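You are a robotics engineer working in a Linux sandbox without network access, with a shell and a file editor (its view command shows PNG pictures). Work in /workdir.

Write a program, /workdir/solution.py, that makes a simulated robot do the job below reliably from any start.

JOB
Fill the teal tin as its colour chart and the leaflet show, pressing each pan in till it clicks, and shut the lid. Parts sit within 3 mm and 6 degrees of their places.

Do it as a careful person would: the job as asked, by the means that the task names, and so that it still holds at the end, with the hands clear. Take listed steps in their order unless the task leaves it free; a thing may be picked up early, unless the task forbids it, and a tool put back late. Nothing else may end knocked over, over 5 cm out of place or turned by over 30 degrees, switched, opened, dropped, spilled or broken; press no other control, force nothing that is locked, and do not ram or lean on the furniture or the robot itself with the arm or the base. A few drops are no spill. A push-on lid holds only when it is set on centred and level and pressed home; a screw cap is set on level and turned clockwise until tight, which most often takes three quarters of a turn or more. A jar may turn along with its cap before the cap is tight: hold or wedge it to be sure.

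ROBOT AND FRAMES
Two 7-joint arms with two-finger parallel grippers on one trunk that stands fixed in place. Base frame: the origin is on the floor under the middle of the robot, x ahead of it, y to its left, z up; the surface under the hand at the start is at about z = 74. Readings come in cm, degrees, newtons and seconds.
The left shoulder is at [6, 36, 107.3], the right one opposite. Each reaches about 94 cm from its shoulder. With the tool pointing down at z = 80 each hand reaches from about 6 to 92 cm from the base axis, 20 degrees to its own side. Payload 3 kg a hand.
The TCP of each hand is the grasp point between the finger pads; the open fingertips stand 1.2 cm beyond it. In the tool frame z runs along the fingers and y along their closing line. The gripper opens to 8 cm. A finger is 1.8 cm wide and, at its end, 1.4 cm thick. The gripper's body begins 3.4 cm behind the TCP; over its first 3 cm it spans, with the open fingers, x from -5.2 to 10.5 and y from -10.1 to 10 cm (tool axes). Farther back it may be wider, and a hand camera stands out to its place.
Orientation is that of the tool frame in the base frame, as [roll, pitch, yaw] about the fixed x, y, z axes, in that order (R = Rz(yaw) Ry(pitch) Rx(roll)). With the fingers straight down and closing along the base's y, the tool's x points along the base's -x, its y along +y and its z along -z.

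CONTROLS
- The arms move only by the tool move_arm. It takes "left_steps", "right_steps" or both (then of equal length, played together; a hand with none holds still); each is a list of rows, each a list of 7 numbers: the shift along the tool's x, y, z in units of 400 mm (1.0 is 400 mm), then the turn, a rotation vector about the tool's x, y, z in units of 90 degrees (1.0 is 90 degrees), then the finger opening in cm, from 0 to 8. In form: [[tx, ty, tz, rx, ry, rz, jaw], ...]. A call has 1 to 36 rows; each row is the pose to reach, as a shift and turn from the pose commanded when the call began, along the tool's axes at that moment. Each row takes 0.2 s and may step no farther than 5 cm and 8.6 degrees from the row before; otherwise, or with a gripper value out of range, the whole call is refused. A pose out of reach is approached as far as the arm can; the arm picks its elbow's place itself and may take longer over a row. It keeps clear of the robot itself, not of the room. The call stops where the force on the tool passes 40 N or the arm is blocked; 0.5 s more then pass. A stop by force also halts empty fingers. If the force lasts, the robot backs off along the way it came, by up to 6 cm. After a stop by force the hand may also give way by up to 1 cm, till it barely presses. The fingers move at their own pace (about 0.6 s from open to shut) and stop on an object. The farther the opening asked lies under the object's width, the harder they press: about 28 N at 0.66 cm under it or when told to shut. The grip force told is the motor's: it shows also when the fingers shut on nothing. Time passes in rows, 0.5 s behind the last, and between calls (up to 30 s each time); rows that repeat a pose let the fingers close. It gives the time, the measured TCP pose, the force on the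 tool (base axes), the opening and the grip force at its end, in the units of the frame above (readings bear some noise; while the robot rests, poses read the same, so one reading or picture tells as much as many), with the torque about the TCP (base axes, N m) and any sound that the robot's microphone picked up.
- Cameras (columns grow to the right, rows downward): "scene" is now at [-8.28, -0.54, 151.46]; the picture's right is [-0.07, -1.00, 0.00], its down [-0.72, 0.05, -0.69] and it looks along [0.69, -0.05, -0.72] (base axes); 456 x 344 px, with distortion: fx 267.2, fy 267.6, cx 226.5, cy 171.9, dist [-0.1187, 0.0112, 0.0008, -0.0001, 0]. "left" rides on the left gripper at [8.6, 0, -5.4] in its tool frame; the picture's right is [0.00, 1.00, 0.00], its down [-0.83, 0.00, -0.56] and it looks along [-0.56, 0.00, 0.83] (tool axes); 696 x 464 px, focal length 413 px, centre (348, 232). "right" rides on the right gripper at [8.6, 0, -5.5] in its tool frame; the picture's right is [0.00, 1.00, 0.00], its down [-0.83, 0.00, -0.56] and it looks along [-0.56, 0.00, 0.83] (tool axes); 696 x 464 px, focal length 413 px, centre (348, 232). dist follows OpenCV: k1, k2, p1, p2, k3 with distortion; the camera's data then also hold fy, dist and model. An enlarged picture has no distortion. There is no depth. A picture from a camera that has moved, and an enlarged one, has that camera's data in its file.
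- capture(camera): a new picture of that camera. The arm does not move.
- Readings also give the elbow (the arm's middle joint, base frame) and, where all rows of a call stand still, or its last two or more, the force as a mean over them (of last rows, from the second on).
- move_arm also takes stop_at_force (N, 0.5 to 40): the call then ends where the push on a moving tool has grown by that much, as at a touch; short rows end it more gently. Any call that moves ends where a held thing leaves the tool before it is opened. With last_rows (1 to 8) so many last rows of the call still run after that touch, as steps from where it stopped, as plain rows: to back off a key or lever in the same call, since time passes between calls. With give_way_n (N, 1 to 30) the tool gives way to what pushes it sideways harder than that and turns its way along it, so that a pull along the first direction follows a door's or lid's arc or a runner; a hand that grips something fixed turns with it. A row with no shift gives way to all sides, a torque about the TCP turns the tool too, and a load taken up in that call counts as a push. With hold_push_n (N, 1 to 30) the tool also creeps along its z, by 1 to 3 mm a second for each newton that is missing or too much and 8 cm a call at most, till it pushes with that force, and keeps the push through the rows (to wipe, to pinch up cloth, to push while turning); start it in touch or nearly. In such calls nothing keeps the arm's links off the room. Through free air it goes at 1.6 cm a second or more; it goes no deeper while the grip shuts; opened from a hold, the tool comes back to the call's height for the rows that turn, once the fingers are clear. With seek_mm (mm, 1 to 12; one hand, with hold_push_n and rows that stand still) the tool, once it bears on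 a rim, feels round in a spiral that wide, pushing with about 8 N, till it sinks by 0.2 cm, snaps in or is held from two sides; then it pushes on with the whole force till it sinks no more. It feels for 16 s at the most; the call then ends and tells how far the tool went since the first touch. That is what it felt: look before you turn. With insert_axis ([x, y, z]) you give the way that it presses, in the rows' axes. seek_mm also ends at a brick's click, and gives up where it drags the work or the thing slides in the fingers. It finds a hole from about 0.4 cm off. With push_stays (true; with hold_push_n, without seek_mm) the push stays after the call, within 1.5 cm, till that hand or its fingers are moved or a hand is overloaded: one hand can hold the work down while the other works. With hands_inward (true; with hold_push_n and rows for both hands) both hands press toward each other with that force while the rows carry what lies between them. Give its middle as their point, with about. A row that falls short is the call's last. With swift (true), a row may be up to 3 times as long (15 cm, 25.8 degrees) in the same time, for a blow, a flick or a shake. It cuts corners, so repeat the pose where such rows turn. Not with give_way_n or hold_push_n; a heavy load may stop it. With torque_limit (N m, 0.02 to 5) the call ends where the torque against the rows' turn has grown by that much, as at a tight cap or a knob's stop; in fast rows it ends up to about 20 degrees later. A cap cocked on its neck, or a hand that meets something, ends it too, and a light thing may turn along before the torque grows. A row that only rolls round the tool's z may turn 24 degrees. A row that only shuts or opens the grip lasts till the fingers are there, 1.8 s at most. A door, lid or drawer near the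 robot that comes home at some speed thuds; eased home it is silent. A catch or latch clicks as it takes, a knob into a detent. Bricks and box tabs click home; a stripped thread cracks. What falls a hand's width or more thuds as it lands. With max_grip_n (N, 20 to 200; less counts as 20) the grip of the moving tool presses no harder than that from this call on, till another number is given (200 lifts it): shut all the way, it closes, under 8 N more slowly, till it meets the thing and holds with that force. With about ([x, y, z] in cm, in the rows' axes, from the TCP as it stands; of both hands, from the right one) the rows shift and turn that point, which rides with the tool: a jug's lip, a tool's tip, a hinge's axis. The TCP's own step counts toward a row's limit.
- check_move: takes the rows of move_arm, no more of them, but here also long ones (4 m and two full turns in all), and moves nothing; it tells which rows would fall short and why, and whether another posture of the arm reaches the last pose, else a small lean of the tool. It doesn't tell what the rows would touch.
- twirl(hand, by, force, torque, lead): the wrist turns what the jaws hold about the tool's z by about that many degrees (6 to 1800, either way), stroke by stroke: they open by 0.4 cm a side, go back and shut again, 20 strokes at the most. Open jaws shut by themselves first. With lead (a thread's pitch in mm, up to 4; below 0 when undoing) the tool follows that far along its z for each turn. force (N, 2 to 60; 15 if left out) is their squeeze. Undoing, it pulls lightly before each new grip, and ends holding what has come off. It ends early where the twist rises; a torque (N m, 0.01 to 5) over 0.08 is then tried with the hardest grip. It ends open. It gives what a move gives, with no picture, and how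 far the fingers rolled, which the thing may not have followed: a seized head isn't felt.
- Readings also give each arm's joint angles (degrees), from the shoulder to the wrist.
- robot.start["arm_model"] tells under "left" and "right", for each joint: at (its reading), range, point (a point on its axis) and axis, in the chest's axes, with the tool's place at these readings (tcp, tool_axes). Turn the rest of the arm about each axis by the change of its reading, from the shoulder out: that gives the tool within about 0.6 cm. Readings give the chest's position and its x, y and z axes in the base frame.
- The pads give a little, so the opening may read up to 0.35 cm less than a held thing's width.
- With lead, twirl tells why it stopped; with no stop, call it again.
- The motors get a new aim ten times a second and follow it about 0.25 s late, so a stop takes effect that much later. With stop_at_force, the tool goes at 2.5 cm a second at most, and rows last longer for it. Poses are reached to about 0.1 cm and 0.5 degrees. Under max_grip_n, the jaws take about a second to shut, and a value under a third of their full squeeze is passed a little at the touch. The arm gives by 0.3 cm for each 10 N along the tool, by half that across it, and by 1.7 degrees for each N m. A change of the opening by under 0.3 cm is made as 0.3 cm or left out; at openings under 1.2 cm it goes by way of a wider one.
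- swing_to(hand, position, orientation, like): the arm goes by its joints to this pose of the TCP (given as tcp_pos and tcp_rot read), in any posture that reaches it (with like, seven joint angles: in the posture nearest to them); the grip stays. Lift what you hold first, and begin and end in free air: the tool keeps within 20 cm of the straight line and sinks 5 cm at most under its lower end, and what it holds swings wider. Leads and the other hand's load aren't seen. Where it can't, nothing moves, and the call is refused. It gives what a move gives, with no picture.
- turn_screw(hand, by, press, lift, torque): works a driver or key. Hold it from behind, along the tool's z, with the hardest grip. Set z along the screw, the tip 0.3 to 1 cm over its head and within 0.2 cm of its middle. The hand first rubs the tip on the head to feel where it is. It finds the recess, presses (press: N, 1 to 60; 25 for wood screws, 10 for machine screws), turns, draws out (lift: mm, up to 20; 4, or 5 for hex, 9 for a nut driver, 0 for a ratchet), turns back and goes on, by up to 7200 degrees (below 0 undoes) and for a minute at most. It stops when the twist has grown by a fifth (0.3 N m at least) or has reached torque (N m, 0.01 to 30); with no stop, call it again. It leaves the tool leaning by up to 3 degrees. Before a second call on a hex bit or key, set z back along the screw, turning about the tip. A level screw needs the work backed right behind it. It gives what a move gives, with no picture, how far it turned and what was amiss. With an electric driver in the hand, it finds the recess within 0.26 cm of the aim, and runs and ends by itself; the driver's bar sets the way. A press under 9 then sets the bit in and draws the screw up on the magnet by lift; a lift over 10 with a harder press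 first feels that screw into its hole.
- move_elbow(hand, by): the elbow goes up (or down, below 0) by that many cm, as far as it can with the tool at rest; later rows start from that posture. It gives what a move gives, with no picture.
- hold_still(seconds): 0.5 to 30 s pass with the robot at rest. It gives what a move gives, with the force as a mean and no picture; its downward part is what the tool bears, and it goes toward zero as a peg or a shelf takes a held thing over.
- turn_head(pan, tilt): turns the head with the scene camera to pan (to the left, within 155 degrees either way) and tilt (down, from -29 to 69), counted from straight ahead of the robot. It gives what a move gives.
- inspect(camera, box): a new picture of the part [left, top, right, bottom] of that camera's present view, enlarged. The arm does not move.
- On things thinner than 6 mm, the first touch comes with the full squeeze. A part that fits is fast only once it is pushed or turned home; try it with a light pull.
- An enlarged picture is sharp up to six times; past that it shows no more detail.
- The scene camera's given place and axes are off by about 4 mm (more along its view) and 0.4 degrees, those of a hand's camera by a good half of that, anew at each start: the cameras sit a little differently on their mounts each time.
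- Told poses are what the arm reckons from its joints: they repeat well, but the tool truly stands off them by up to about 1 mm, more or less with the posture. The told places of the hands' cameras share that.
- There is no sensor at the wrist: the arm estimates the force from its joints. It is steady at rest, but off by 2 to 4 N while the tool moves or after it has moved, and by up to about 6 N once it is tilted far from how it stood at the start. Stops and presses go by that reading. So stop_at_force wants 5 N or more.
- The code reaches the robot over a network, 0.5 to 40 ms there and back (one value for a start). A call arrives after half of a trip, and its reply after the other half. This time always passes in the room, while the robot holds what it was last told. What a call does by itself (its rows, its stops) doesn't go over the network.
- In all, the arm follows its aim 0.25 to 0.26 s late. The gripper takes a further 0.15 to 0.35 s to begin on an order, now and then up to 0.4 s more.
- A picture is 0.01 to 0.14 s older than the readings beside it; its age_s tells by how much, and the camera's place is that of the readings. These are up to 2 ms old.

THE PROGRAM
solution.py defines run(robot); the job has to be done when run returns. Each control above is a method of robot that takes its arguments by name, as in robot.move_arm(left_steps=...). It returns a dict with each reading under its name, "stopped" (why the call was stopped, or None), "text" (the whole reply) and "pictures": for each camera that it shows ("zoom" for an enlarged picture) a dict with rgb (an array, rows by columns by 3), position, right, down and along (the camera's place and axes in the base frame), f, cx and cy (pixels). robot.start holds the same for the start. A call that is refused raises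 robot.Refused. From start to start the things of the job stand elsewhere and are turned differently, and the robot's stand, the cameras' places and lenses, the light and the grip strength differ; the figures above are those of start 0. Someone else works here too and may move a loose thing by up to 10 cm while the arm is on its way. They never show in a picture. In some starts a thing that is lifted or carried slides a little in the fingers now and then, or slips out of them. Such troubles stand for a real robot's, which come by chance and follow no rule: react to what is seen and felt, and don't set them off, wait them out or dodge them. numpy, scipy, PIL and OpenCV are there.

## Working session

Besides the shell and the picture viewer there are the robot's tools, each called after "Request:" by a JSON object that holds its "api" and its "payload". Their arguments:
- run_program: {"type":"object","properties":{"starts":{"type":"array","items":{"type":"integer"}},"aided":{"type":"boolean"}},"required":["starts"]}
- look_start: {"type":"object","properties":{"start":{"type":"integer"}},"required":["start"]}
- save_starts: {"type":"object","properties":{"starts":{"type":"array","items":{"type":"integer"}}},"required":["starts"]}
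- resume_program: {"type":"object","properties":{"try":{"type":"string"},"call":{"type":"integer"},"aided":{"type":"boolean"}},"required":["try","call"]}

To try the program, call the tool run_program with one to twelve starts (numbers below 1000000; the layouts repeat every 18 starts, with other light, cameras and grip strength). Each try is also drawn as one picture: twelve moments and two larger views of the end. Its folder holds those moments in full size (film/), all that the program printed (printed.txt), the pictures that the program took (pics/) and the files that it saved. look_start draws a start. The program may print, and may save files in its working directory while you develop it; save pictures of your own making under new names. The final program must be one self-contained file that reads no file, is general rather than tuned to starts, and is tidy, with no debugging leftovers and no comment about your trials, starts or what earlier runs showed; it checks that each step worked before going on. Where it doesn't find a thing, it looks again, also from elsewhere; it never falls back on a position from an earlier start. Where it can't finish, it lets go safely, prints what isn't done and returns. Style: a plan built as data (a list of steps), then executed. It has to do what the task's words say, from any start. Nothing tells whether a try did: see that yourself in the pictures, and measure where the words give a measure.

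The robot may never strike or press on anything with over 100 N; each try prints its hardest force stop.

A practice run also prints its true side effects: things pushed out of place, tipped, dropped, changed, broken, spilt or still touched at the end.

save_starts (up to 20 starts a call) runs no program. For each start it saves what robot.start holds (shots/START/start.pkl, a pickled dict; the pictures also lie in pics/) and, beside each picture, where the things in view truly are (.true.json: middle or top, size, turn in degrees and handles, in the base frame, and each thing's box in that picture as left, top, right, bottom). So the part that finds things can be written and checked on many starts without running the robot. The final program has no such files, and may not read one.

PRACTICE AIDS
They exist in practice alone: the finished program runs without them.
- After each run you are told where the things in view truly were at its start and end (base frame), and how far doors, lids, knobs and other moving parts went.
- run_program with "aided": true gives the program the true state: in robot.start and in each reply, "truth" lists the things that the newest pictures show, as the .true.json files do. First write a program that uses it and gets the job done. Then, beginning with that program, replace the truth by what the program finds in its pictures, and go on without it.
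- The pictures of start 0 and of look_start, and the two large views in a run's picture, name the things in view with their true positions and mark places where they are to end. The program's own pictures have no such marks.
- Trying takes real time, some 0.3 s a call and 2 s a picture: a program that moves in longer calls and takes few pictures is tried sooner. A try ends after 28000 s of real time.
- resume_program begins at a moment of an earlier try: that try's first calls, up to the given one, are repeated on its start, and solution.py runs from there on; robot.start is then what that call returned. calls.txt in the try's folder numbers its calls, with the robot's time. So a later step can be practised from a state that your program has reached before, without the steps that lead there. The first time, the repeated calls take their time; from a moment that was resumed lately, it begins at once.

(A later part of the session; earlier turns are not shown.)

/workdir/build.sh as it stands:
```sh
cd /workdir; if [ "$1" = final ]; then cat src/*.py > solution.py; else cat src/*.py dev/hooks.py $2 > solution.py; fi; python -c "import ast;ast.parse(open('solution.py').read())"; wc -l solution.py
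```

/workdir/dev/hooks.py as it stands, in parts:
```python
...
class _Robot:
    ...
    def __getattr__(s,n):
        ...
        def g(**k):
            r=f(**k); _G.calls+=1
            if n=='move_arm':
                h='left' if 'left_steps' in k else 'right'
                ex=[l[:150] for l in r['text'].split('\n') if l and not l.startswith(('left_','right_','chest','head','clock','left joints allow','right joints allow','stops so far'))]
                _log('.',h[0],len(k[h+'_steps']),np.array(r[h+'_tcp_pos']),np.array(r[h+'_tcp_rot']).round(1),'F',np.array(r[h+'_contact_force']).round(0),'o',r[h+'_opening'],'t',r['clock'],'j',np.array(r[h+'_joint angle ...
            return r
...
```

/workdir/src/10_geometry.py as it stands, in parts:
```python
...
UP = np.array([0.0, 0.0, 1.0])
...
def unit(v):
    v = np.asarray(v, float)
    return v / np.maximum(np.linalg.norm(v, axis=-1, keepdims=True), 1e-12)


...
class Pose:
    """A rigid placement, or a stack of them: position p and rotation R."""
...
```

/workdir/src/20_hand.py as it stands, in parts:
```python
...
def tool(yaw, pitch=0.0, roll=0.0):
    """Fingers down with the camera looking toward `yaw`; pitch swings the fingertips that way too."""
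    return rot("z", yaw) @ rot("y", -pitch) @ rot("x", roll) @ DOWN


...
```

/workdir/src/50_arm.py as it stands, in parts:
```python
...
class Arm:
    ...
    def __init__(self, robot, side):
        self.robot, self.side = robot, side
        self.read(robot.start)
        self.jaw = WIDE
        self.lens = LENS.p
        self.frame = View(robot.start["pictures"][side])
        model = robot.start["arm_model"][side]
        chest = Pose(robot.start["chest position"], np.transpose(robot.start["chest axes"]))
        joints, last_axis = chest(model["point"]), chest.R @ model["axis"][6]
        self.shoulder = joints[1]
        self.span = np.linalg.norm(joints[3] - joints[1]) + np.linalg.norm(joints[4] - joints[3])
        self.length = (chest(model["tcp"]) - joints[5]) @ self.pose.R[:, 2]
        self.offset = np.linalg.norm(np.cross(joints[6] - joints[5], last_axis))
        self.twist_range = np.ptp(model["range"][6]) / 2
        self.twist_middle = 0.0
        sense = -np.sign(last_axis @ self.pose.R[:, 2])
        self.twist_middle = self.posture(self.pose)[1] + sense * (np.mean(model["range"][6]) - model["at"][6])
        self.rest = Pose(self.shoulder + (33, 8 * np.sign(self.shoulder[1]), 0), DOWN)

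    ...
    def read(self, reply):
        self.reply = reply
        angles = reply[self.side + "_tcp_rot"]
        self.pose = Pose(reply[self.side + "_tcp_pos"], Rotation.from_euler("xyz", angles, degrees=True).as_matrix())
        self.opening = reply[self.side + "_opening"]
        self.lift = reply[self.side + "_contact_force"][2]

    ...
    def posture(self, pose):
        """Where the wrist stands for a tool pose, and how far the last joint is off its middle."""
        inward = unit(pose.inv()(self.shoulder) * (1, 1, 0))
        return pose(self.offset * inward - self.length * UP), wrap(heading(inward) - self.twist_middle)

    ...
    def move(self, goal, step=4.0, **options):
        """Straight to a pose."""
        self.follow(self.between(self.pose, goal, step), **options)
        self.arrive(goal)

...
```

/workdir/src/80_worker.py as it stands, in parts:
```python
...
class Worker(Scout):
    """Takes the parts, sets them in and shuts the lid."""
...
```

```bash
cd /workdir && cat src/20_hand.py src/35_things.py; cat dev/lg.sh dev/ed.py
```

```text
# ---------------------------------------------------------------- the hand

DOWN = np.diag([-1.0, 1.0, -1.0])
TIP = 1.2
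WIDE = 8.0
LENS = Pose((8.58, 0.0, -5.5), np.column_stack([(0, 1, 0), unit((-0.827, 0, -0.562)), unit((-0.562, 0, 0.827))]))
LENS_SLANT = angle_between(LENS.R[:, 2], UP)
PALM = Boxes.spans((-3.2, 3.2, -10.2, 10.2, -10.0, -3.4), (-5.3, -3.0, -1.8, 1.8, -8.5, -3.5),
                   (3.0, 10.6, -1.4, 1.4, -10.0, -3.4), (-5.5, 5.5, -5.5, 5.5, -27.0, -10.0))
WRIST = Boxes.spans((-6.0, 6.0) * 3)
FINGERS = {side: Boxes.spans((-0.92, 0.92, 0, 1.42 * side, -0.6, TIP), (-1.05, 1.05, 0, 2.7 * side, -3.5, -0.6))
           for side in (-1, 1)}


def fingers(jaw):
    return Boxes.union([finger.at(Pose((0, side * jaw / 2, 0))) for side, finger in FINGERS.items()])


def finger_edges(jaw):
    """Edges of the finger pads that the hand's camera sees, in the tool frame."""
    edges = Edges()
    for side, (x, y), (tip_x, tip_z), (top_y, top_z) in ((-1, (0.917, 0.957), (0.869, 0.974), (0.817, -0.613)),
                                                         (1, (0.914, 0.930), (0.626, 1.179), (0.788, -0.617))):
        def at(px, py, pz):
            return px, side * (jaw / 2 + py), pz
        fine = dict(step=0.05, trim=0.0)
        edges += Edges.line(at(x, y, -0.4), at(x, y, 0.8), (0, side, 0), **fine)
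        edges += Edges.line(at(tip_x, 0.25, tip_z), at(tip_x, 0.8, tip_z), (0, 0, 1), signed=0, **fine)
        edges += Edges.line(at(0.6, top_y, top_z), at(-0.6, top_y, top_z), (0, side, 0), **fine)
    return edges


def tool(yaw, pitch=0.0, roll=0.0):
    """Fingers down with the camera looking toward `yaw`; pitch swings the fingertips that way too."""
    return rot("z", yaw) @ rot("y", -pitch) @ rot("x", roll) @ DOWN


def slant(pose):
    """How far a tool pose is from pointing straight down."""
    return 180 - pose.tilt


# ---------------------------------------------------------------- the things of the job

def outline(half, corner, step=0.15):
    """Points round a level rectangle with round corners, and their outward normals."""
    points, normals = [], []
    for quarter in range(4):
        R = rot("z", 90 * quarter)
        a, b = np.roll(half[:2], quarter) - corner
        straight, bent = round(2 * b / step), int(corner * math.pi / 2 / step)
        for y in (np.arange(straight) + 0.5) / max(straight, 1) * 2 * b - b:
            points.append(R @ (a + corner, y, 0))
            normals.append(R[:, 0])
        for angle in (np.arange(bent) + 0.5) / max(bent, 1) * 90:
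            normals.append(R @ rot("z", angle)[:, 0])
            points.append(R @ (a, b, 0) + corner * normals[-1])
    return np.array(points), np.array(normals)


class Kind:
    """A kind of white part: an upright prism with round corners; x is its short way, z points to its paint.

    `grip` is the tool's pose on it for setting it into the tin, the fingertips halfway down its sides.
    """

    def __init__(self, name, size, corner, bevels, rim=0.0):
        self.name, self.half, self.corner, self.bevels, self.rim = name, np.array(size) / 2, corner, bevels, rim
        self.grip = Pose((0, 0, TIP), tool(90))
        self.round, self.foot = corner >= self.half[0], -self.half[2] * UP
        self.points, self.normals = outline(self.half, corner)
        self.hull = np.concatenate([self.points + s * self.half[2] * UP for s in (-1, 1)])
        self.box = Boxes([(0, 0, 0)], [np.eye(3)], [self.half])

    def edges(self, pose, view):
        eye, n, height = pose.inv()(view.eye), self.normals, self.half[2]
        along, edges = np.cross(UP, n), Edges()
        for end, bevel in zip((UP, -UP), self.bevels):
            points = self.points + height * end
            side_on, end_on = ((eye - points) * n).sum(1, keepdims=True), eye @ end - height
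            touch = unit(np.where((side_on > 0) & (end_on > 0), n + end, abs(end_on) * n + abs(side_on) * end))
            ring = Edges(points + bevel * (touch - n - end), along, -touch, 0.6 * (end_on > 0))
            edges += ring[(side_on[:, 0] > 0) | (end_on > 0)]
        if self.rim and eye[2] > height + 0.2 * np.linalg.norm(eye):
            edges += Edges(self.points + height * UP - self.rim * n, along, n, 1)
        for signs in itertools.product((-1, 1), (-1, 1), (0,)):
            middle = (self.half - self.corner) * signs
            way = (eye - middle) * (1, 1, 0)
            angle = math.degrees(math.acos(min(1.0, self.corner / max(np.linalg.norm(way), 1e-6))))
            for normal in (rot("z", turn) @ unit(way) for turn in (-angle, angle)):
                if (normal * signs >= 0).all() and np.linalg.norm(way) > 0.2 * np.linalg.norm(eye):
                    edge = middle + self.corner * normal
                    edges += Edges.line(edge - height * UP, edge + height * UP, normal, signed=0, trim=0.2)
        return edges


class Brush:
    """The brush; z runs from its butt to its tip."""

    PROFILE = ((-8.5, 0.32), (-8.25, 0.48), (4.27, 0.48), (4.75, 0.48), (6.67, 0.28), (7.22, 0.31), (8.5, 0.04))
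    SIGNED = (0.6, 0.6, 0.0, 0.0, 0.6, 0.6)
    name, round, rim = "brush", True, 0.0
    half, foot = np.array([0.48, 0.48, 8.5]), np.zeros(3)
    box = Boxes([(0, 0, 0)], [np.eye(3)], [half])
    grip = Pose((TIP - 0.3, 0, 0), rot("y", -90))
    hull = np.array([rot("z", a) @ (r, 0, z) for z, r in PROFILE for a in range(0, 360, 45)])

    def edges(self, pose, view):
        eye, edges = pose.inv()(view.eye), Edges()
        facing, distance = heading(eye), max(np.linalg.norm(eye[:2]), 1.0)
        for (a, ra), (b, rb), signed in zip(self.PROFILE, self.PROFILE[1:], self.SIGNED):
            angle = math.degrees(math.acos(np.clip((ra + (rb - ra) / (b - a) * (eye[2] - a)) / distance, -1, 1)))
            for normal in (rot("z", facing + turn)[:, 0] for turn in (-angle, angle)):
                edges += Edges.line(a * UP + ra * normal, b * UP + rb * normal, normal, signed, step=0.25, trim=0.08)
        normals = np.array([rot("z", facing + turn)[:, 0] for turn in np.linspace(-55, 55, 16)])
        for index, brighter in ((0, -UP), (2, UP), (4, -UP)):
            z, radius = self.PROFILE[index]
            if index or eye[2] > z:
                edges += Edges(z * UP + radius * normals, np.cross(UP, normals), [brighter] * len(normals), 0.8)
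        return edges


BRUSH = Brush()
PAN = Kind("pan", (2.2, 3.4, 1.6), 0.13, (0.0, 0.04), rim=0.123)
ROUND = Kind("round pan", (2.99, 2.99, 1.6), 1.495, (0.0, 0.04), rim=0.123)
ERASER = Kind("eraser", (2.8, 3.4, 1.6), 0.2, (0.2, 0.2))
KINDS = (PAN, ROUND, ERASER)


class Part:
    """A part as last seen; `colour` is that of its paint, once the paint has been seen."""

    def __init__(self, kind, pose, colour=None, score=0.0):
        self.kind, self.pose, self.colour, self.score = kind, pose, colour, score

    def boxes(self):
        return self.kind.box.at(self.pose)


def rectangle(x, y, half_x, half_y, z=0.0):
    return np.array([(x + a * half_x, y + b * half_y, z) for a, b in ((-1, -1), (1, -1), (1, 1), (-1, 1))])


class Well:
    """A place in the tin for a kind of part; `swatch` is where the chart in the lid shows its colour."""

    PLAY = 0.05

    def __init__(self, name, kind, x, y, swatch=None):
        self.name, self.kind, self.swatch = name, kind, swatch
        self.colour, self.filled = None, False
        self.seat, self.let_go = Pose((x, y, 0.3)), (0.25, 0.95)
        self.mouth = self.paint = Edges()
        if kind is BRUSH:
            self.seat, self.let_go = Pose((x, y, 0.7), rot("y", 90) @ rot("z", 180)), (0.3, 0.95)
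        elif kind.round:
            radius = (kind.half[0] + self.PLAY) / math.cos(math.radians(15))
            self.mouth = Edges.ring(np.array([(x, y, 0) + radius * rot("z", a)[:, 0] for a in range(15, 360, 30)]), True)
        else:
            self.mouth = Edges.ring(rectangle(x, y, *(kind.half[:2] + self.PLAY)), True)
        if kind is PAN:
            self.paint = Edges.ring(self.seat(rectangle(0, 0, *(kind.half[:2] - kind.rim), kind.half[2])), True)


class Tin:
    """The tin. Its frame lies in the middle of the tray's top: x along the rows, y toward the hinge."""

    HALF = np.array([11.3, 7.0])
    TRAY = 0.8
    RIM = 0.42
    WALL = 0.14
    HINGE = np.array([0.0, 7.0, 0.4])
    LID_DEPTH = 1.25
    CHART_DEPTH = 1.1
    CHART_LANE = 0.4
    SWATCH_HALF = (1.1, 1.6)
    CRADLES = Boxes.spans(*((x - 0.25, x + 0.25, -0.9, 0.9, 0, 0.8) for x in (-8.9, -3.2, 3.2, 8.9)))
    DECK = Boxes.spans((-HALF[0], HALF[0], -HALF[1], HALF[1], -TRAY, -0.03))
    round = False

    def __init__(self):
        self.pose, self.angle = None, 125.0
        self.rows = [[Well(f"{row} row, pan {i + 1}", PAN, 2.7 * i - 9.2, y, swatch=(2.7 * i - 9.2, on_lid))
                      for i in range(6)] for row, y, on_lid in (("back", 3.5, -2.1), ("front", -3.5, 2.9))]
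        self.extras = [Well("eraser", ERASER, 8.5, -3.5), Well("round pan", ROUND, 8.5, 3.5)]
        self.cradle = Well("brush", BRUSH, 0.0, 0.0)
        self.wells = [*self.rows[0], *self.rows[1], *self.extras, self.cradle]
        x, y = self.HALF
        self.sides = [(-x, x, -y, self.WALL - y), (-x, x, y - self.WALL, y), (-x, self.WALL - x, -y, y),
                      (x - self.WALL, x, -y, y)]

    def marks(self, pose, view):
        """The sharpest edges in the tin: those of the empty wells, and once all are filled those of the paint."""
        eye, mouths = pose.inv()(view.eye), sum((well.mouth for well in self.wells if not well.filled), Edges())
        if not len(mouths):
            return sum((well.paint for well in self.wells), Edges())
        return mouths[~self.contents().grown(0.08).hide(eye, mouths.points)]

    def edges(self, pose, view):
        eye, corners, edges = pose.inv()(view.eye), rectangle(0, 0, *(self.HALF - self.WALL)), Edges()
        for a, b in zip(corners, np.roll(corners, -1, 0)):
            inward = unit(np.cross(UP, b - a))
            height = UP * self.RIM * ((eye - a) @ inward < 0)
            edges += Edges.line(a + height, b + height, inward, step=0.25, trim=1.5)
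        edges = edges[~self.contents().grown(0.08).hide(eye, edges.points)] + self.marks(pose, view)
        return edges[~self.lid_boxes(Pose()).grown(0.08).hide(eye, edges.points)]

    def lid(self, pose, angle=None):
        """The lid's frame: as the tin's when shut, but at the height of the hinge."""
        swung = rot("x", -(self.angle if angle is None else angle))
        return pose @ Pose(self.HINGE, swung) @ Pose(-self.HINGE * (1, 1, 0))

    def lid_boxes(self, pose, angle=None):
        x, y = self.HALF
        top = (-x, x, -y, y, self.CHART_DEPTH, self.LID_DEPTH)
        clasp = (-2.2, 2.2, -y - 0.35, -y, -0.4, 0.4)
        return Boxes.spans(top, clasp, *((*side, 0, self.LID_DEPTH) for side in self.sides)).at(self.lid(pose, angle))

    def contents(self):
        return Boxes.union([self.CRADLES, *(w.kind.box.at(w.seat) for w in self.wells if w.filled)])

    def base_boxes(self, pose):
        x, y = self.HALF
        tray = Boxes.spans((-x, x, -y, y, -self.TRAY, 0), *((*side, 0, self.RIM) for side in self.sides))
        return (tray + self.contents()).at(pose)

    def boxes(self):
        return self.base_boxes(self.pose) + self.lid_boxes(self.pose)


BOARD_HALF = np.array([12.0, 10.0])
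BOARD_HEIGHT = 0.6
BOARD_EDGES = Edges.ring(rectangle(0, 0, *BOARD_HALF), False, signed=0, step=0.5, trim=1.5)
BRUSH_RESTS = Boxes.spans(*((x - 0.4, x + 0.4, -1.0, 1.0, -1.6, 0.1) for x in (-3.2, 3.2)))
LEAFLET_SIZE = (42.0, 29.7)
LEAFLET_LEAN = rot("y", 30)


# lg.sh RUN "step text" [count] [skip]
f=$(ls -d /workdir/runs/$1 | tail -1)/log.txt; n=$(grep -n -m1 -- "$2" $f | cut -d: -f1); n=$((n+${4:-0})); sed -n "$n,+${3:-40}p" $f | grep -v "= True" | sed -E 's/^ *[0-9]+ //; s/  +/ /g; s/\[ /[/g; s/; the commanded.*//; s/Fit\(\(/(/' | cut -c1-${5:-175}
def sub(f,a,b):
    f='/workdir/src/'+f if '/' not in f else f
    import glob
    f=glob.glob(f+'*')[0]
    s=open(f).read(); assert s.count(a)==1,(f,a,s.count(a)); open(f,'w').write(s.replace(a,b))
def between(f,a,b,new):
    import glob
    f=glob.glob('/workdir/src/'+f+'*')[0]
    s=open(f).read(); i=s.index(a); j=s.index(b,i+1); assert s.count(a)==1,(a,s.count(a)); open(f,'w').write(s[:i]+new+s[j:])
```

```bash
cd /workdir && grep -n "!!" runs/014_start21/log.txt | cut -c1-200; grep -n "!!" runs/014_start1/log.txt | cut -c1-200; grep RELEASE runs/014_start*/log.txt | cut -c1-170; cat runs/014_start21/printed.txt
```

```text
643: 258 c416   !! take the left hand was stopped in row 16 (left hand): the arm was blocked
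644: 258 c416  !! fill the left hand was stopped in row 16 (left hand): the arm was blocked
650: 259 c417   !! take the left hand was stopped in row 4 (left hand): the arm was blocked
651: 259 c417  !! fill the left hand was stopped in row 4 (left hand): the arm was blocked
657: 259 c418   !! take the left hand was stopped in row 3 (left hand): the arm was blocked
658: 259 c418  !! fill the left hand was stopped in row 3 (left hand): the arm was blocked
664: 259 c419   !! take the left hand was stopped in row 2 (left hand): the arm was blocked
665: 259 c419  !! fill the left hand was stopped in row 2 (left hand): the arm was blocked
856: 328 c536   !! set_in the round pan has not dropped into its place
857: 328 c536  !! fill the round pan has not dropped into its place
runs/014_start1/log.txt:  36 c66     RELEASE back row, pan 1 [-0.05 -0.04 -0.15] yaw 0.2 tilt 0.3 held [-0.03 -0.01  1.24]
runs/014_start1/log.txt:  52 c92     RELEASE back row, pan 2 [-0.06 -0.01  0.12] yaw 0.2 tilt 0.1 held [-0.1  -0.03  1.46]
runs/014_start1/log.txt:  67 c118    RELEASE back row, pan 3 [ 0.01 -0.01  0.39] yaw -0.5 tilt 0.1 held [-0.13 -0.04  1.21]
runs/014_start1/log.txt:  84 c147    RELEASE back row, pan 4 [ 0.04 -0.01  0.37] yaw 0.0 tilt 0.3 held [ 0.   -0.02  1.2 ]
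runs/014_start1/log.txt:  99 c174    RELEASE back row, pan 5 [ 0.01 -0.07  0.34] yaw 0.0 tilt 0.4 held [-0.03 -0.01  1.24]
runs/014_start1/log.txt: 115 c201    RELEASE back row, pan 6 [-0.02  0.02  0.32] yaw -0.2 tilt 0.1 held [ 0.06 -0.02  1.22]
runs/014_start1/log.txt: 130 c229    RELEASE front row, pan 1 [-0.07  0.   -0.2 ] yaw 0.1 tilt 0.2 held [-0.04 -0.01  1.24]
runs/014_start1/log.txt: 144 c256    RELEASE front row, pan 2 [0.01 0.   0.37] yaw 0.2 tilt 0.2 held [ 0.04 -0.01  1.18]
runs/014_start1/log.txt: 156 c279    RELEASE front row, pan 3 [-0.01 -0.02  0.27] yaw 0.6 tilt 0.6 held [-0.09 -0.04  1.28]
runs/014_start1/log.txt: 170 c307    RELEASE front row, pan 4 [-0.03  0.01 -0.2 ] yaw -0.1 tilt 0.1 held [ 0.02 -0.01  1.86]
runs/014_start1/log.txt: 184 c334    RELEASE front row, pan 5 [0.11 0.01 0.34] yaw 0.4 tilt 0.3 held [-0.08 -0.01  1.25]
runs/014_start1/log.txt: 195 c357    RELEASE front row, pan 6 [-0.01 -0.01  0.33] yaw 0.1 tilt 0.2 held [ 0.02 -0.01  1.23]
runs/014_start1/log.txt: 216 c395    RELEASE eraser [ 0.02  0.04 -0.2 ] yaw 0.4 tilt 2.0 held [ 0.03 -0.03  1.24]
runs/014_start1/log.txt: 227 c417    RELEASE round pan [-0.03 -0.05  0.34] yaw -0.3 tilt 0.3 held [-0.11 -0.02  1.17]
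runs/014_start1/log.txt: 240 c440    RELEASE brush [0.   0.02 1.5 ] yaw 89.7 tilt 90.7 held [ 0.03 -0.06  0.88]
runs/014_start21/log.txt:  49 c80     RELEASE back row, pan 1 [-0.05 -0.01 -0.24] yaw 0.0 tilt 0.1 held [-0.08 -0.02  1.31]
runs/014_start21/log.txt:  68 c110    RELEASE back row, pan 2 [-0.06  0.01 -0.08] yaw -0.6 tilt 0.4 held [ 0.03 -0.02  1.67]
runs/014_start21/log.txt:  80 c129    RELEASE back row, pan 3 [24.92 -0.58 -0.08] yaw -60.5 tilt 0.5 held [-0.06 -0.02  1.39]
runs/014_start21/log.txt:  88 c142    RELEASE back row, pan 3 [24.88 -0.62 -0.11] yaw 30.1 tilt 0.3 held [-0.02 -0.02  1.21]
runs/014_start21/log.txt: 101 c162    RELEASE back row, pan 3 [-0.02 -0.02  0.37] yaw -0.2 tilt 0.3 held [-0.02 -0.01  1.24]
runs/014_start21/log.txt: 116 c183    RELEASE back row, pan 4 [25.56 -3.57  0.66] yaw 57.1 tilt 41.6 held [ 0.05 -0.01  1.62]
runs/014_start21/log.txt: 133 c205    RELEASE back row, pan 4 [-0.02 -0.    0.34] yaw 0.6 tilt 0.3 held [-0.06 -0.02  1.22]
runs/014_start21/log.txt: 145 c224    RELEASE back row, pan 5 [-21.01  13.76  -0.05] yaw -68.8 tilt 0.1 held [-0.09 -0.06  1.72]
runs/014_start21/log.txt: 157 c242    RELEASE back row, pan 5 [-0.02 -0.01  0.31] yaw 0.3 tilt 0.1 held [ 0.01 -0.02  1.24]
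runs/014_start21/log.txt: 174 c270    RELEASE back row, pan 6 [-0.06 -0.07  0.28] yaw 0.6 tilt 0.4 held [ 0.04 -0.02  1.26]
runs/014_start21/log.txt: 191 c300    RELEASE front row, pan 1 [ 0.03 -0.01 -0.28] yaw 0.3 tilt 0.5 held [-0.06 -0.02  1.23]
runs/014_start21/log.txt: 207 c328    RELEASE front row, pan 2 [-0.03  0.04  0.39] yaw 0.1 tilt 0.4 held [ 0.05 -0.02  1.19]
runs/014_start21/log.txt: 218 c347    RELEASE front row, pan 3 [-19.06   7.32  -0.08] yaw 79.1 tilt 0.2 held [-0.11 -0.05  0.85]
runs/014_start21/log.txt: 230 c368    RELEASE front row, pan 3 [0.05 0.07 0.33] yaw 0.5 tilt 0.4 held [-0.04 -0.02  1.26]
runs/014_start21/log.txt: 243 c392    RELEASE front row, pan 4 [ 0.01 -0.01  0.33] yaw -0.0 tilt 0.1 held [-0.07 -0.02  1.24]
runs/014_start21/log.txt: 255 c412    RELEASE front row, pan 5 [19.25 18.68 -0.33] yaw -45.1 tilt 8.8 held [0.05 0.01 1.74]
runs/014_start21/log.txt: 269 c436    RELEASE front row, pan 5 [ 0.03 -0.02  0.06] yaw -0.4 tilt 0.5 held [-0.08 -0.01  1.5 ]
runs/014_start21/log.txt: 280 c454    RELEASE front row, pan 6 [19.95 -3.8  -0.08] yaw -61.6 tilt 0.3 held [-0.08  0.03  1.34]
runs/014_start21/log.txt: 291 c475    RELEASE front row, pan 6 [ 0.   -0.03  0.3 ] yaw 0.3 tilt 0.3 held [-0.01 -0.01  1.27]
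runs/014_start21/log.txt: 310 c506    RELEASE eraser [ 0.01 -0.   -0.22] yaw -0.2 tilt 0.6 held [-0.07 -0.02  1.19]
runs/014_start21/log.txt: 326 c532    RELEASE round pan [ 0.02  0.01 -0.21] yaw -15.3 tilt 0.4 held [-0.38 -0.01  1.96]
runs/014_start21/log.txt: 338 c552    RELEASE round pan [-0.01  0.01 -0.23] yaw -44.3 tilt 0.6 held [-0.26  0.02  1.9 ]
runs/014_start21/log.txt: 355 c577    RELEASE brush [-0.02  0.    1.44] yaw 89.5 tilt 90.3 held [-0.01 -0.05  0.94]
set in the front row, pan 5: the left hand was stopped in row 16 (left hand): the arm was blocked
set in the front row, pan 5: the left hand was stopped in row 4 (left hand): the arm was blocked
set in the front row, pan 5: the left hand was stopped in row 3 (left hand): the arm was blocked
set in the front row, pan 5: the left hand was stopped in row 2 (left hand): the arm was blocked
set in the round pan: the round pan has not dropped into its place
The tin is filled and shut.
calls 595 real 371 s
```

```bash
cd /workdir && grep -n "blocked" runs/014_start21/log.txt | grep " \. " | cut -c1-520; ls runs/014_start21 runs/014_start21/film; df -h /workdir | tail -1
```

```text
642: 258 c416    . l 19 [ 42.52  27.19 107.11] [-176.3    9.   164.5] F [-1.  0. -1.] o 3.2 t 563.4 j [ 59 -49 -43 153 -33  60  24] e [  0  56 133] the left forearm leant on something, up to 32 N stopped in row 16 (left hand): the arm was blocked; the commanded pose is now the measured one
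649: 259 c417    . l 7 [ 42.43  27.65 107.38] [-176.4    8.6  164.9] F [-1.  0.  0.] o 3.2 t 565.4 j [ 56 -48 -41 153 -31  60  22] e [  0  55 133] the left forearm leant on something, up to 25 N stopped in row 4 (left hand): the arm was blocked; the commanded pose is now the measured one
656: 259 c418    . l 7 [ 41.13  33.71 107.3 ] [-177.1    5.2  170.5] F [-2.  2.  0.] o 3.2 t 566.5 j [ 49 -52 -42 154 -32  67  21] e [ -4  55 132] the left forearm leant on something, up to 29 N stopped in row 3 (left hand): the arm was blocked; the commanded pose is now the measured one
663: 259 c419    . l 4 [ 41.04  33.9  107.31] [-177.3    5.4  170.5] F [-1.  1.  0.] o 3.2 t 568.1 j [ 46 -50 -40 154 -30  66  19] e [ -4  54 132] the left forearm leant on something, up to 32 N stopped in row 2 (left hand): the arm was blocked; the commanded pose is now the measured one
runs/014_start21:
calls.txt
dbg.pkl
film
film.png
log.txt
pics
printed.txt
solution.py

runs/014_start21/film:
00_0s.png
01_32s.png
02_58s.png
03_97s.png
04_140s.png
05_199s.png
06_252s.png
07_353s.png
08_486s.png
09_640s.png
10_714s.png
11_815s.png
/dev/vda        252G  3.0G   79G   4% /
```

```bash
cd /workdir && sed -n 620,690p runs/014_start21/log.txt | sed -E 's/^ *[0-9]+ //; s/  +/ /g; s/\[ /[/g; s/; the commanded.*//' | cut -c1-220; sed -n 416p runs/014_start21/calls.txt | cut -c1-300
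```

```text
c403 . l 20 [50.43 -0.79 79.76] [173.9 23.8 124.4] F [-2. 2. 1.] o 3.5 t 546.2 j [53 33 -4 123 82 -2 -86] e [21 17 129]
c403 check left pan([51.92 -2.32 74.99] y36.8 t9.8)[0.56 0.59 0.65]
c404 check p404 Fit(([51.9 -2.23 75.15] y36.5 t10.9) s0.97 n181) d [-0.02 0.09 0.16] 1.1
c404 = True
c405 . l 2 [50.76 -1.36 78.26] [173. 23.2 124. ] F [-1. 3. 0.] o 3.5 t 547.2 j [53 36 -4 121 82 -3 -86] e [21 16 128]
c406 . l 6 [51.37 -1.79 76.77] [173. 23.2 124. ] F [-0. 1. 1.] o 3.5 t 548.9 j [52 39 -2 118 84 -4 -89] e [23 16 127]
c407 . l 3 [51.37 -1.78 76.77] [173. 23.2 124. ] F [-0. 1. 1.] o 2.1 t 550.4 j [52 39 -2 118 84 -4 -89] e [23 16 127]
c408 . l 5 [51.35 -1.82 79.26] [173. 23.2 123.9] F [-1. 1. 0.] o 2.1 t 552.0 j [57 35 -8 122 76 -1 -79] e [21 16 128]
c409 weigh_up p409 Fit(([51.88 -2.22 77.66] y37.0 t11.5) s0.90 n65) d [-0.02 0.03 0.02] 0.7
c409 put_down [right]
c410 . l 6 [47.96 1.92 79.08] [180. 23.8 140.7] F [0. 2. 1.] o 2.1 t 553.8 j [52 32 -2 124 103 -3 -92] e [21 18 130]
c411 weigh_up p411 Fit(([48.47 1.51 77.47] y51.3 t8.8) s0.92 n66) d [0.01 0.01 -0.01] 0.5
c412 . l 11 [48. 2.01 76.67] [180. 23.8 140.7] F [0. 1. 1.] o 2.1 t 556.5 j [57 36 -8 121 113 0 -101] e [21 16 128] stopped in row 11 (left hand): the force on the tool changed by as much as was asked
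c412 RELEASE front row, pan 5 [19.25 18.68 -0.33] yaw -45.1 tilt 8.8 held [0.05 0.01 1.74]
c413 . l 3 [48.01 2.01 76.67] [180. 23.8 140.7] F [0. 1. 1.] o 3.2 t 558.0 j [57 36 -8 121 113 0 -101] e [21 16 128]
c414 . l 5 [47.96 1.99 80.16] [180. 23.8 140.7] F [-1. 2. 0.] o 3.2 t 559.6 j [50 30 0 126 96 -4 -86] e [21 18 131]
c414 find_again left pan([48.51 1.6 74.6 ] y51.3 t0.0)[0.56 0.59 0.65]
c414 check left pan([48.51 1.6 74.6 ] y51.3 t0.0)[0.56 0.59 0.65]
c415 check p415 Fit(([48.55 1.56 74.82] y50.6 t0.0) s0.99 n181) d [0.04 -0.05 0.22] 0.8
c415 = True
c415 find_all
c415 take pan([48.55 1.56 74.82] y50.6 t0.0)[0.56 0.59 0.64] G(right ([0. 0. 1.45] y-90.0 t0.0) 3.5)
c416 . l 19 [42.52 27.19 107.11] [-176.3 9. 164.5] F [-1. 0. -1.] o 3.2 t 563.4 j [59 -49 -43 153 -33 60 24] e [0 56 133] the left forearm leant on something, up to 32 N stopped in row 16 (left hand): the arm was blocked
c416 !! take the left hand was stopped in row 16 (left hand): the arm was blocked
c416 !! fill the left hand was stopped in row 16 (left hand): the arm was blocked
c416 recover
c416 fill front row, pan 5
c416 find_all
c416 take pan([48.55 1.56 74.82] y50.6 t0.0)[0.56 0.59 0.64] G(right ([0. 0. 1.45] y-90.0 t0.0) 3.5)
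c417 . l 7 [42.43 27.65 107.38] [-176.4 8.6 164.9] F [-1. 0. 0.] o 3.2 t 565.4 j [56 -48 -41 153 -31 60 22] e [0 55 133] the left forearm leant on something, up to 25 N stopped in row 4 (left hand): the arm was blocked
c417 !! take the left hand was stopped in row 4 (left hand): the arm was blocked
c417 !! fill the left hand was stopped in row 4 (left hand): the arm was blocked
c417 recover
c417 fill front row, pan 5
c417 find_all
c417 take pan([48.55 1.56 74.82] y50.6 t0.0)[0.56 0.59 0.64] G(right ([0. 0. 1.45] y-90.0 t0.0) 3.5)
c418 . l 7 [41.13 33.71 107.3 ] [-177.1 5.2 170.5] F [-2. 2. 0.] o 3.2 t 566.5 j [49 -52 -42 154 -32 67 21] e [-4 55 132] the left forearm leant on something, up to 29 N stopped in row 3 (left hand): the arm was blocked
c418 !! take the left hand was stopped in row 3 (left hand): the arm was blocked
c418 !! fill the left hand was stopped in row 3 (left hand): the arm was blocked
c418 recover
c418 fill front row, pan 5
c418 find_all
c418 take pan([48.55 1.56 74.82] y50.6 t0.0)[0.56 0.59 0.64] G(right ([0. 0. 1.45] y-90.0 t0.0) 3.5)
c419 . l 4 [41.04 33.9 107.31] [-177.3 5.4 170.5] F [-1. 1. 0.] o 3.2 t 568.1 j [46 -50 -40 154 -30 66 19] e [-4 54 132] the left forearm leant on something, up to 32 N stopped in row 2 (left hand): the arm was blocked
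c419 !! take the left hand was stopped in row 2 (left hand): the arm was blocked
c419 !! fill the left hand was stopped in row 2 (left hand): the arm was blocked
c419 recover
c419 fill front row, pan 5
c419 find_all
c419 take pan([48.55 1.56 74.82] y50.6 t0.0)[0.56 0.59 0.64] G(right ([0. 0. 1.45] y-90.0 t0.0) 3.5)
c420 . l 4 [38.99 44.03 107.3 ] [-179.8 0. -179.9] F [-0. 1. 1.] o 3.2 t 569.5 j [36 -53 -43 152 -34 75 16] e [-8 53 131]
c421 . r 20 [48.52 1.77 107.52] [-179.8 0.4 -39.1] F [-1. 1. 2.] o 3.5 t 574.0 j [-61 -42 87 111 44 77 -129] e [3 -14 131]
c422 . r 8 [48.49 1.74 79.84] [-179.8 0.4 -39.1] F [-2. -0. 1.] o 3.5 t 576.1 j [-78 -57 119 117 68 53 -140] e [7 -7 121]
c422 check right pan([48.55 1.56 74.82] y50.6 t0.0)[0.56 0.59 0.64]
c423 check p423 Fit(([48.61 1.29 74.7 ] y50.3 t0.0) s0.98 n181) d [0.06 -0.27 -0.13] 0.2
c423 = True
c424 . r 2 [48.61 1.31 77.96] [179.9 -0.2 -39.6] F [-1. -0. 0.] o 3.5 t 577.1 j [-80 -58 120 117 69 52 -141] e [8 -6 120]
c425 . r 7 [48.59 1.36 76.16] [179.9 -0.3 -39.7] F [-1. 1. 1.] o 3.5 t 579.0 j [-81 -60 123 116 71 50 -141] e [8 -6 119]
c426 . r 3 [48.57 1.3 76.15] [179.9 -0.3 -39.6] F [-2. 0. 1.] o 2.06 t 580.6 j [-81 -60 123 116 71 50 -141] e [8 -6 119]
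c427 . r 5 [48.56 1.31 78.62] [179.9 -0.3 -39.6] F [-1. -1. 1.] o 2.06 t 582.1 j [-79 -58 120 117 69 52 -140] e [8 -6 121]
c428 weigh_up p428 Fit(([48.58 1.32 77.17] y50.3 t0.4) s0.94 n115) d [-0.01 0.03 0.01] 0.3
c428 set_in front row, pan 5
c429 . r 18 [69.1 -15.48 79.37] [-179.9 -0.1 6.2] F [0. -0. 0.] o 2.06 t 586.3 j [-118 -61 127 96 59 55 -200] e [26 -12 118]
c430 watch_tin p430 Fit(([65.85 -17.38 74.62] y96.4 t0.4) s0.97 n388) d [0.02 -0.04 0.02] 0.4
c431 weigh_up p431 Fit(([69.03 -15.47 77.88] y96.2 t0.4) s0.96 n112) d [-0.06 -0.01 -0.04] 0.4
c432 . r 3 [69.18 -15.37 78.13] [-179.9 0. 6.2] F [-1. 1. -0.] o 2.06 t 587.6 j [-118 -62 128 95 59 55 -200] e [26 -12 118]
c433 . r 4 [69.25 -15.41 77.63] [-179.9 0. 6.2] F [0. 0. -1.] o 2.06 t 588.9 j [-119 -63 128 94 60 54 -200] e [26 -12 117]
c434 weigh_up p434 Fit(([69.17 -15.41 76.13] y96.0 t0.5) s0.93 n112) d [-0.01 -0.01 -0.01] 0.2
c434 watch_marks p434 Fit(([65.83 -17.38 74.6 ] y96.4 t0.0) s0.96 n80) d [-0.02 -0.01 -0. ] 0.0
c435 . r 5 [69.22 -15.38 77.06] [-179.9 0. 6.2] F [-2. 1. 1.] o 2.06 t 590.5 j [-119 -63 128 94 60 54 -200] e [26 -12 117]
c436 . r 3 [69.23 -15.37 76.96] [-179.9 0. 6.2] F [-1. 1. 1.] o 2.06 t 591.6 j [-119 -63 129 94 60 54 -200] e [26 -12 117]
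416 563.4 s move_arm
```

View /workdir/runs/014_start21/film.png

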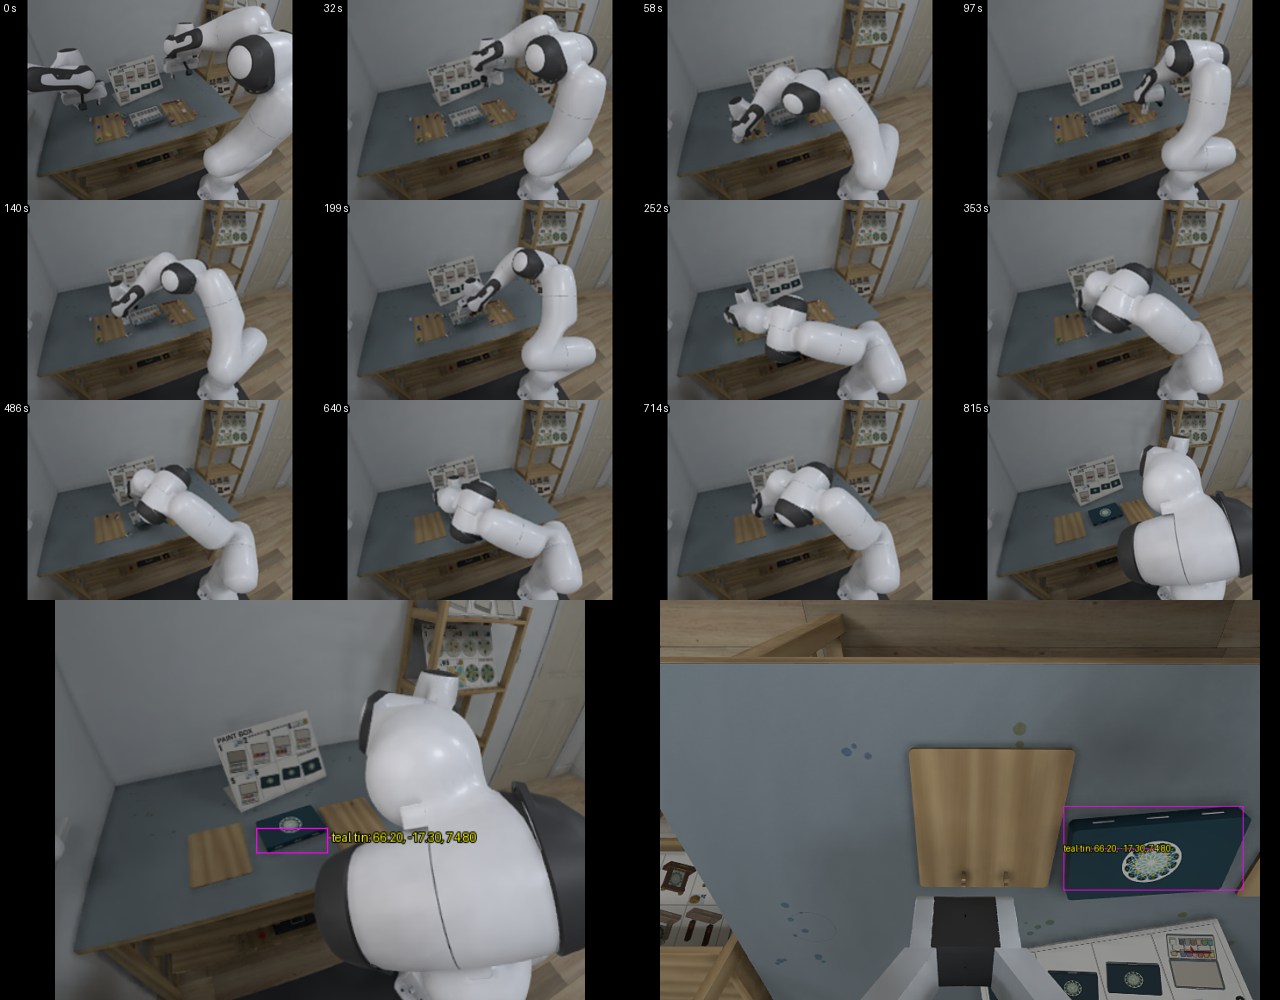

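```bash
cd /workdir && cat > dev/exp1.py <<'EOF'

def run(robot):
    import time
    w=Worker(robot); L,R=w.arms
    def rep(tag,a):
        r=a.reply; s=a.side
        e=np.array(r[s+'_elbow']); wr=a.posture(a.pose)[0]; ax=unit(wr-a.shoulder); v=e-a.shoulder; v=v-(v@ax)*ax; u=unit(UP-ax[2]*ax)
        sw=math.degrees(math.atan2(np.cross(u,v)@ax,u@v))
        ex=[l[:200] for l in r['text'].split('\n') if l and not l.startswith(('left_','right_','chest','head','clock','left joints allow','right joints allow','stops so far'))]
        print(tag,s[0],a.pose.p,np.array(r[s+'_tcp_rot']),'j',np.array(r[s+'_joint angles']).round(0).astype(int),'e',e.round(0),'sw %.0f'%sw,'t',r['clock'],ex)
    def up(a,by=20):
        t=time.time()
        try: a.read(robot.move_elbow(hand=a.side,by=by))
        except robot.Refused as e: print('refused',e)
        rep(' up %.1f'%(time.time()-t),a)
    def swing(a,pose,like):
        t=time.time()
        try: a.read(robot.swing_to(hand=a.side,position=pose.p.tolist(),orientation=Rotation.from_matrix(pose.R).as_euler('xyz',degrees=True).tolist(),like=like))
        except robot.Refused as e: print('refused',e)
        rep(' swing %.1f'%(time.time()-t),a)
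    print(robot.start['arm_model']['left'])
    home={a.side:list(robot.start[a.side+'_joint angles']) for a in w.arms}
    for a in w.arms:
        rep('start',a); a.move(a.rest); rep('rest',a); up(a)
    for p,yaw in (((50,-10,95),40),((66,-17,92),0),((52,5,92),-60),((66,-17,92),0),((60,-45,92),70),((66,-17,92),0)):
        R.move(Pose(p,tool(yaw))); rep('mv',R); up(R)
    swing(R,R.rest,home['right'])
    L.move(Pose((50,2,95),tool(-40))); rep('mv',L); up(L)
    swing(L,L.rest,home['left'])
    swing(L,Pose((50,2,100),tool(-40)),home['left'])
    swing(L,L.pose,home['left'])
EOF
sh build.sh dev dev/exp1.py
```

```text
2145 solution.py
```

Request:
{"api": "run_program", "payload": {"starts": [21]}}

```text
start 21: the program ran to its end; ended at 38 s after 22 calls; force stops 0; side effects: none; picture: runs/015_start21/film.png
truly, at the start (base frame, cm): teal tin middle [64.2, -17.1, 74.8], turned 96.0 degrees; white eraser middle [58.8, -44.8, 75.4], turned 88.0 degrees; travel brush middle [70.6, -40.5, 76.2], turned -90.0 degrees; large green pan middle [53.0, 16.5, 75.4], turned 38.0 degrees; large red pan middle [62.3, -1.4, 75.2], turned -96.0 degrees; large grey pan middle [51.9, -2.2, 75.1], turned 37.0 degrees; large blue pan middle [63.2, 16.1, 75.4], turned -82.0 degrees; large yellow pan middle [55.0, 10.3, 75.4], turned 138.0 degrees; large brown pan middle [69.9, 3.1, 75.4], turned -137.0 degrees; large pink pan middle [72.6, 21.7, 75.1], turned -94.0 degrees; large black pan middle [71.3, 9.6, 75.4], turned -87.0 degrees; large teal pan middle [69.6, -1.9, 75.1], turned -71.0 degrees; large purple pan middle [52.0, -32.9, 75.4], turned -172.0 degrees; large beige pan middle [66.8, -45.1, 75.4], turned 37.0 degrees; large orange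 pan middle [54.8, -51.8, 74.8], turned -86.0 degrees; round gold pan middle [59.8, -33.4, 75.4], turned 14.0 degrees
truly, at the end (base frame, cm): teal tin middle [64.2, -17.1, 74.8], turned 96.0 degrees; white eraser middle [58.8, -44.8, 75.4], turned 88.0 degrees; travel brush middle [70.6, -40.5, 76.2], turned -90.0 degrees; large green pan middle [53.0, 16.5, 75.4], turned 38.0 degrees; large red pan middle [62.3, -1.4, 75.2], turned -96.0 degrees; large grey pan middle [51.9, -2.2, 75.1], turned 37.0 degrees; large blue pan middle [63.2, 16.1, 75.4], turned -82.0 degrees; large yellow pan middle [55.0, 10.3, 75.4], turned 138.0 degrees; large brown pan middle [69.9, 3.1, 75.4], turned -137.0 degrees; large pink pan middle [72.6, 21.7, 75.1], turned -94.0 degrees; large black pan middle [71.3, 9.6, 75.4], turned -87.0 degrees; large teal pan middle [69.6, -1.9, 75.1], turned -71.0 degrees; large purple pan middle [52.0, -32.9, 75.4], turned -172.0 degrees; large beige pan middle [66.8, -45.1, 75.4], turned 37.0 degrees; large orange pan middle [54.8, -51.8, 74.8], turned -86.0 degrees; round gold pan middle [59.8, -33.4, 75.4], turned 14.0 degrees
 8.9 []
 up 0.2 r [ 50.03 -10.01  95.01] [-179.8    0.2 -140.1] j [ 15   4  16 134  -2  42  -8] e [ 15. -31. 138.] sw 1 t 9.7 ['right hand out of reach, approached as far as the arm can: row 1']
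mv r [ 66.   -17.04  91.92] [-179.9   -0.1  179.9] j [ 12  24   6 109  -3  47  20] e [ 26. -31. 133.] sw 3 t 11.7 []
 up 0.3 r [ 65.98 -17.01  91.94] [-179.9   -0.1  180. ] j [ 12  24   6 109  -3  47  20] e [ 26. -31. 133.] sw 3 t 12.5 ['right hand out of reach, approached as far as the arm can: row 1']
mv r [51.99  5.02 92.12] [180.   0. 120.] j [ 39  22   3 112  -2  46 103] e [ 21. -24. 133.] sw 1 t 15.0 []
 up 0.2 r [52.02  4.98 92.11] [180.   0. 120.] j [ 39  22   3 112  -2  46 103] e [ 21. -24. 133.] sw 1 t 15.8 ['right hand out of reach, approached as far as the arm can: row 1']
mv r [ 66.04 -16.94  91.91] [ 179.6   -0.1 -179.8] j [ 12  24   6 109  -3  47  19] e [ 26. -31. 133.] sw 3 t 18.5 []
 up 0.4 r [ 66.03 -16.93  91.91] [ 179.7   -0.1 -179.8] j [ 12  24   6 109  -3  47  19] e [ 26. -31. 133.] sw 3 t 19.3 ['right hand out of reach, approached as far as the arm can: row 1']
mv r [ 59.87 -45.03  92.05] [ 179.9   -0.2 -110. ] j [-16  12   7 128  -2  41 -78] e [ 20. -39. 137.] sw 2 t 22.0 []
 up 0.2 r [ 59.88 -45.03  92.1 ] [ 180.    -0.3 -110. ] j [-16  12   7 127  -2  41 -78] e [ 20. -39. 137.] sw 2 t 22.9 ['right hand out of reach, approached as far as the arm can: row 1']
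mv r [ 66.05 -16.98  92.05] [ 180.     0.1 -179.9] j [ 12  24   6 109  -3  47  20] e [ 26. -31. 133.] sw 3 t 25.6 []
 up 0.4 r [ 66.05 -17.03  92.07] [ 180.     0.1 -179.9] j [ 12  24   6 109  -3  47  20] e [ 26. -31. 133.] sw 3 t 26.4 ['right hand out of reach, approached as far as the arm can: row 1']
 swing 0.6 r [ 38.99 -43.99 107.25] [-179.8    0.1 -179.8] j [-17 -38   3 154   2  64 -16] e [ -6. -32. 137.] sw -2 t 28.9 []
mv l [49.9   2.02 95.04] [179.9   0.2 140.2] j [ 17  11  21 125  -6  45   2] e [ 18.  29. 137.] sw -4 t 32.2 []
 up 0.4 l [49.91  2.06 95.05] [179.9   0.2 140.2] j [ 17  11  21 125  -6  45   2] e [ 18.  29. 137.] sw -4 t 33.0 ['left hand out of reach, approached as far as the arm can: row 1']
 swing 0.5 l [ 39.03  44.09 107.25] [-180.     0.1  179.9] j [ -7 -38  -6 154  -4  64 -10] e [ -7.  35. 137.] sw -4 t 35.1 []
 swing 0.5 l [ 49.96   1.93 100.  ] [-179.9    0.1  139.9] j [ 17   6  22 122  -3  52   0] e [ 16.  30. 138.] sw -3 t 37.2 []
 swing 0.3 l [ 49.99   1.99 100.03] [-179.8    0.2  140. ] j [ 17   6  22 122  -3  52   0] e [ 16.  30. 138.] sw -3 t 38.0 []
```

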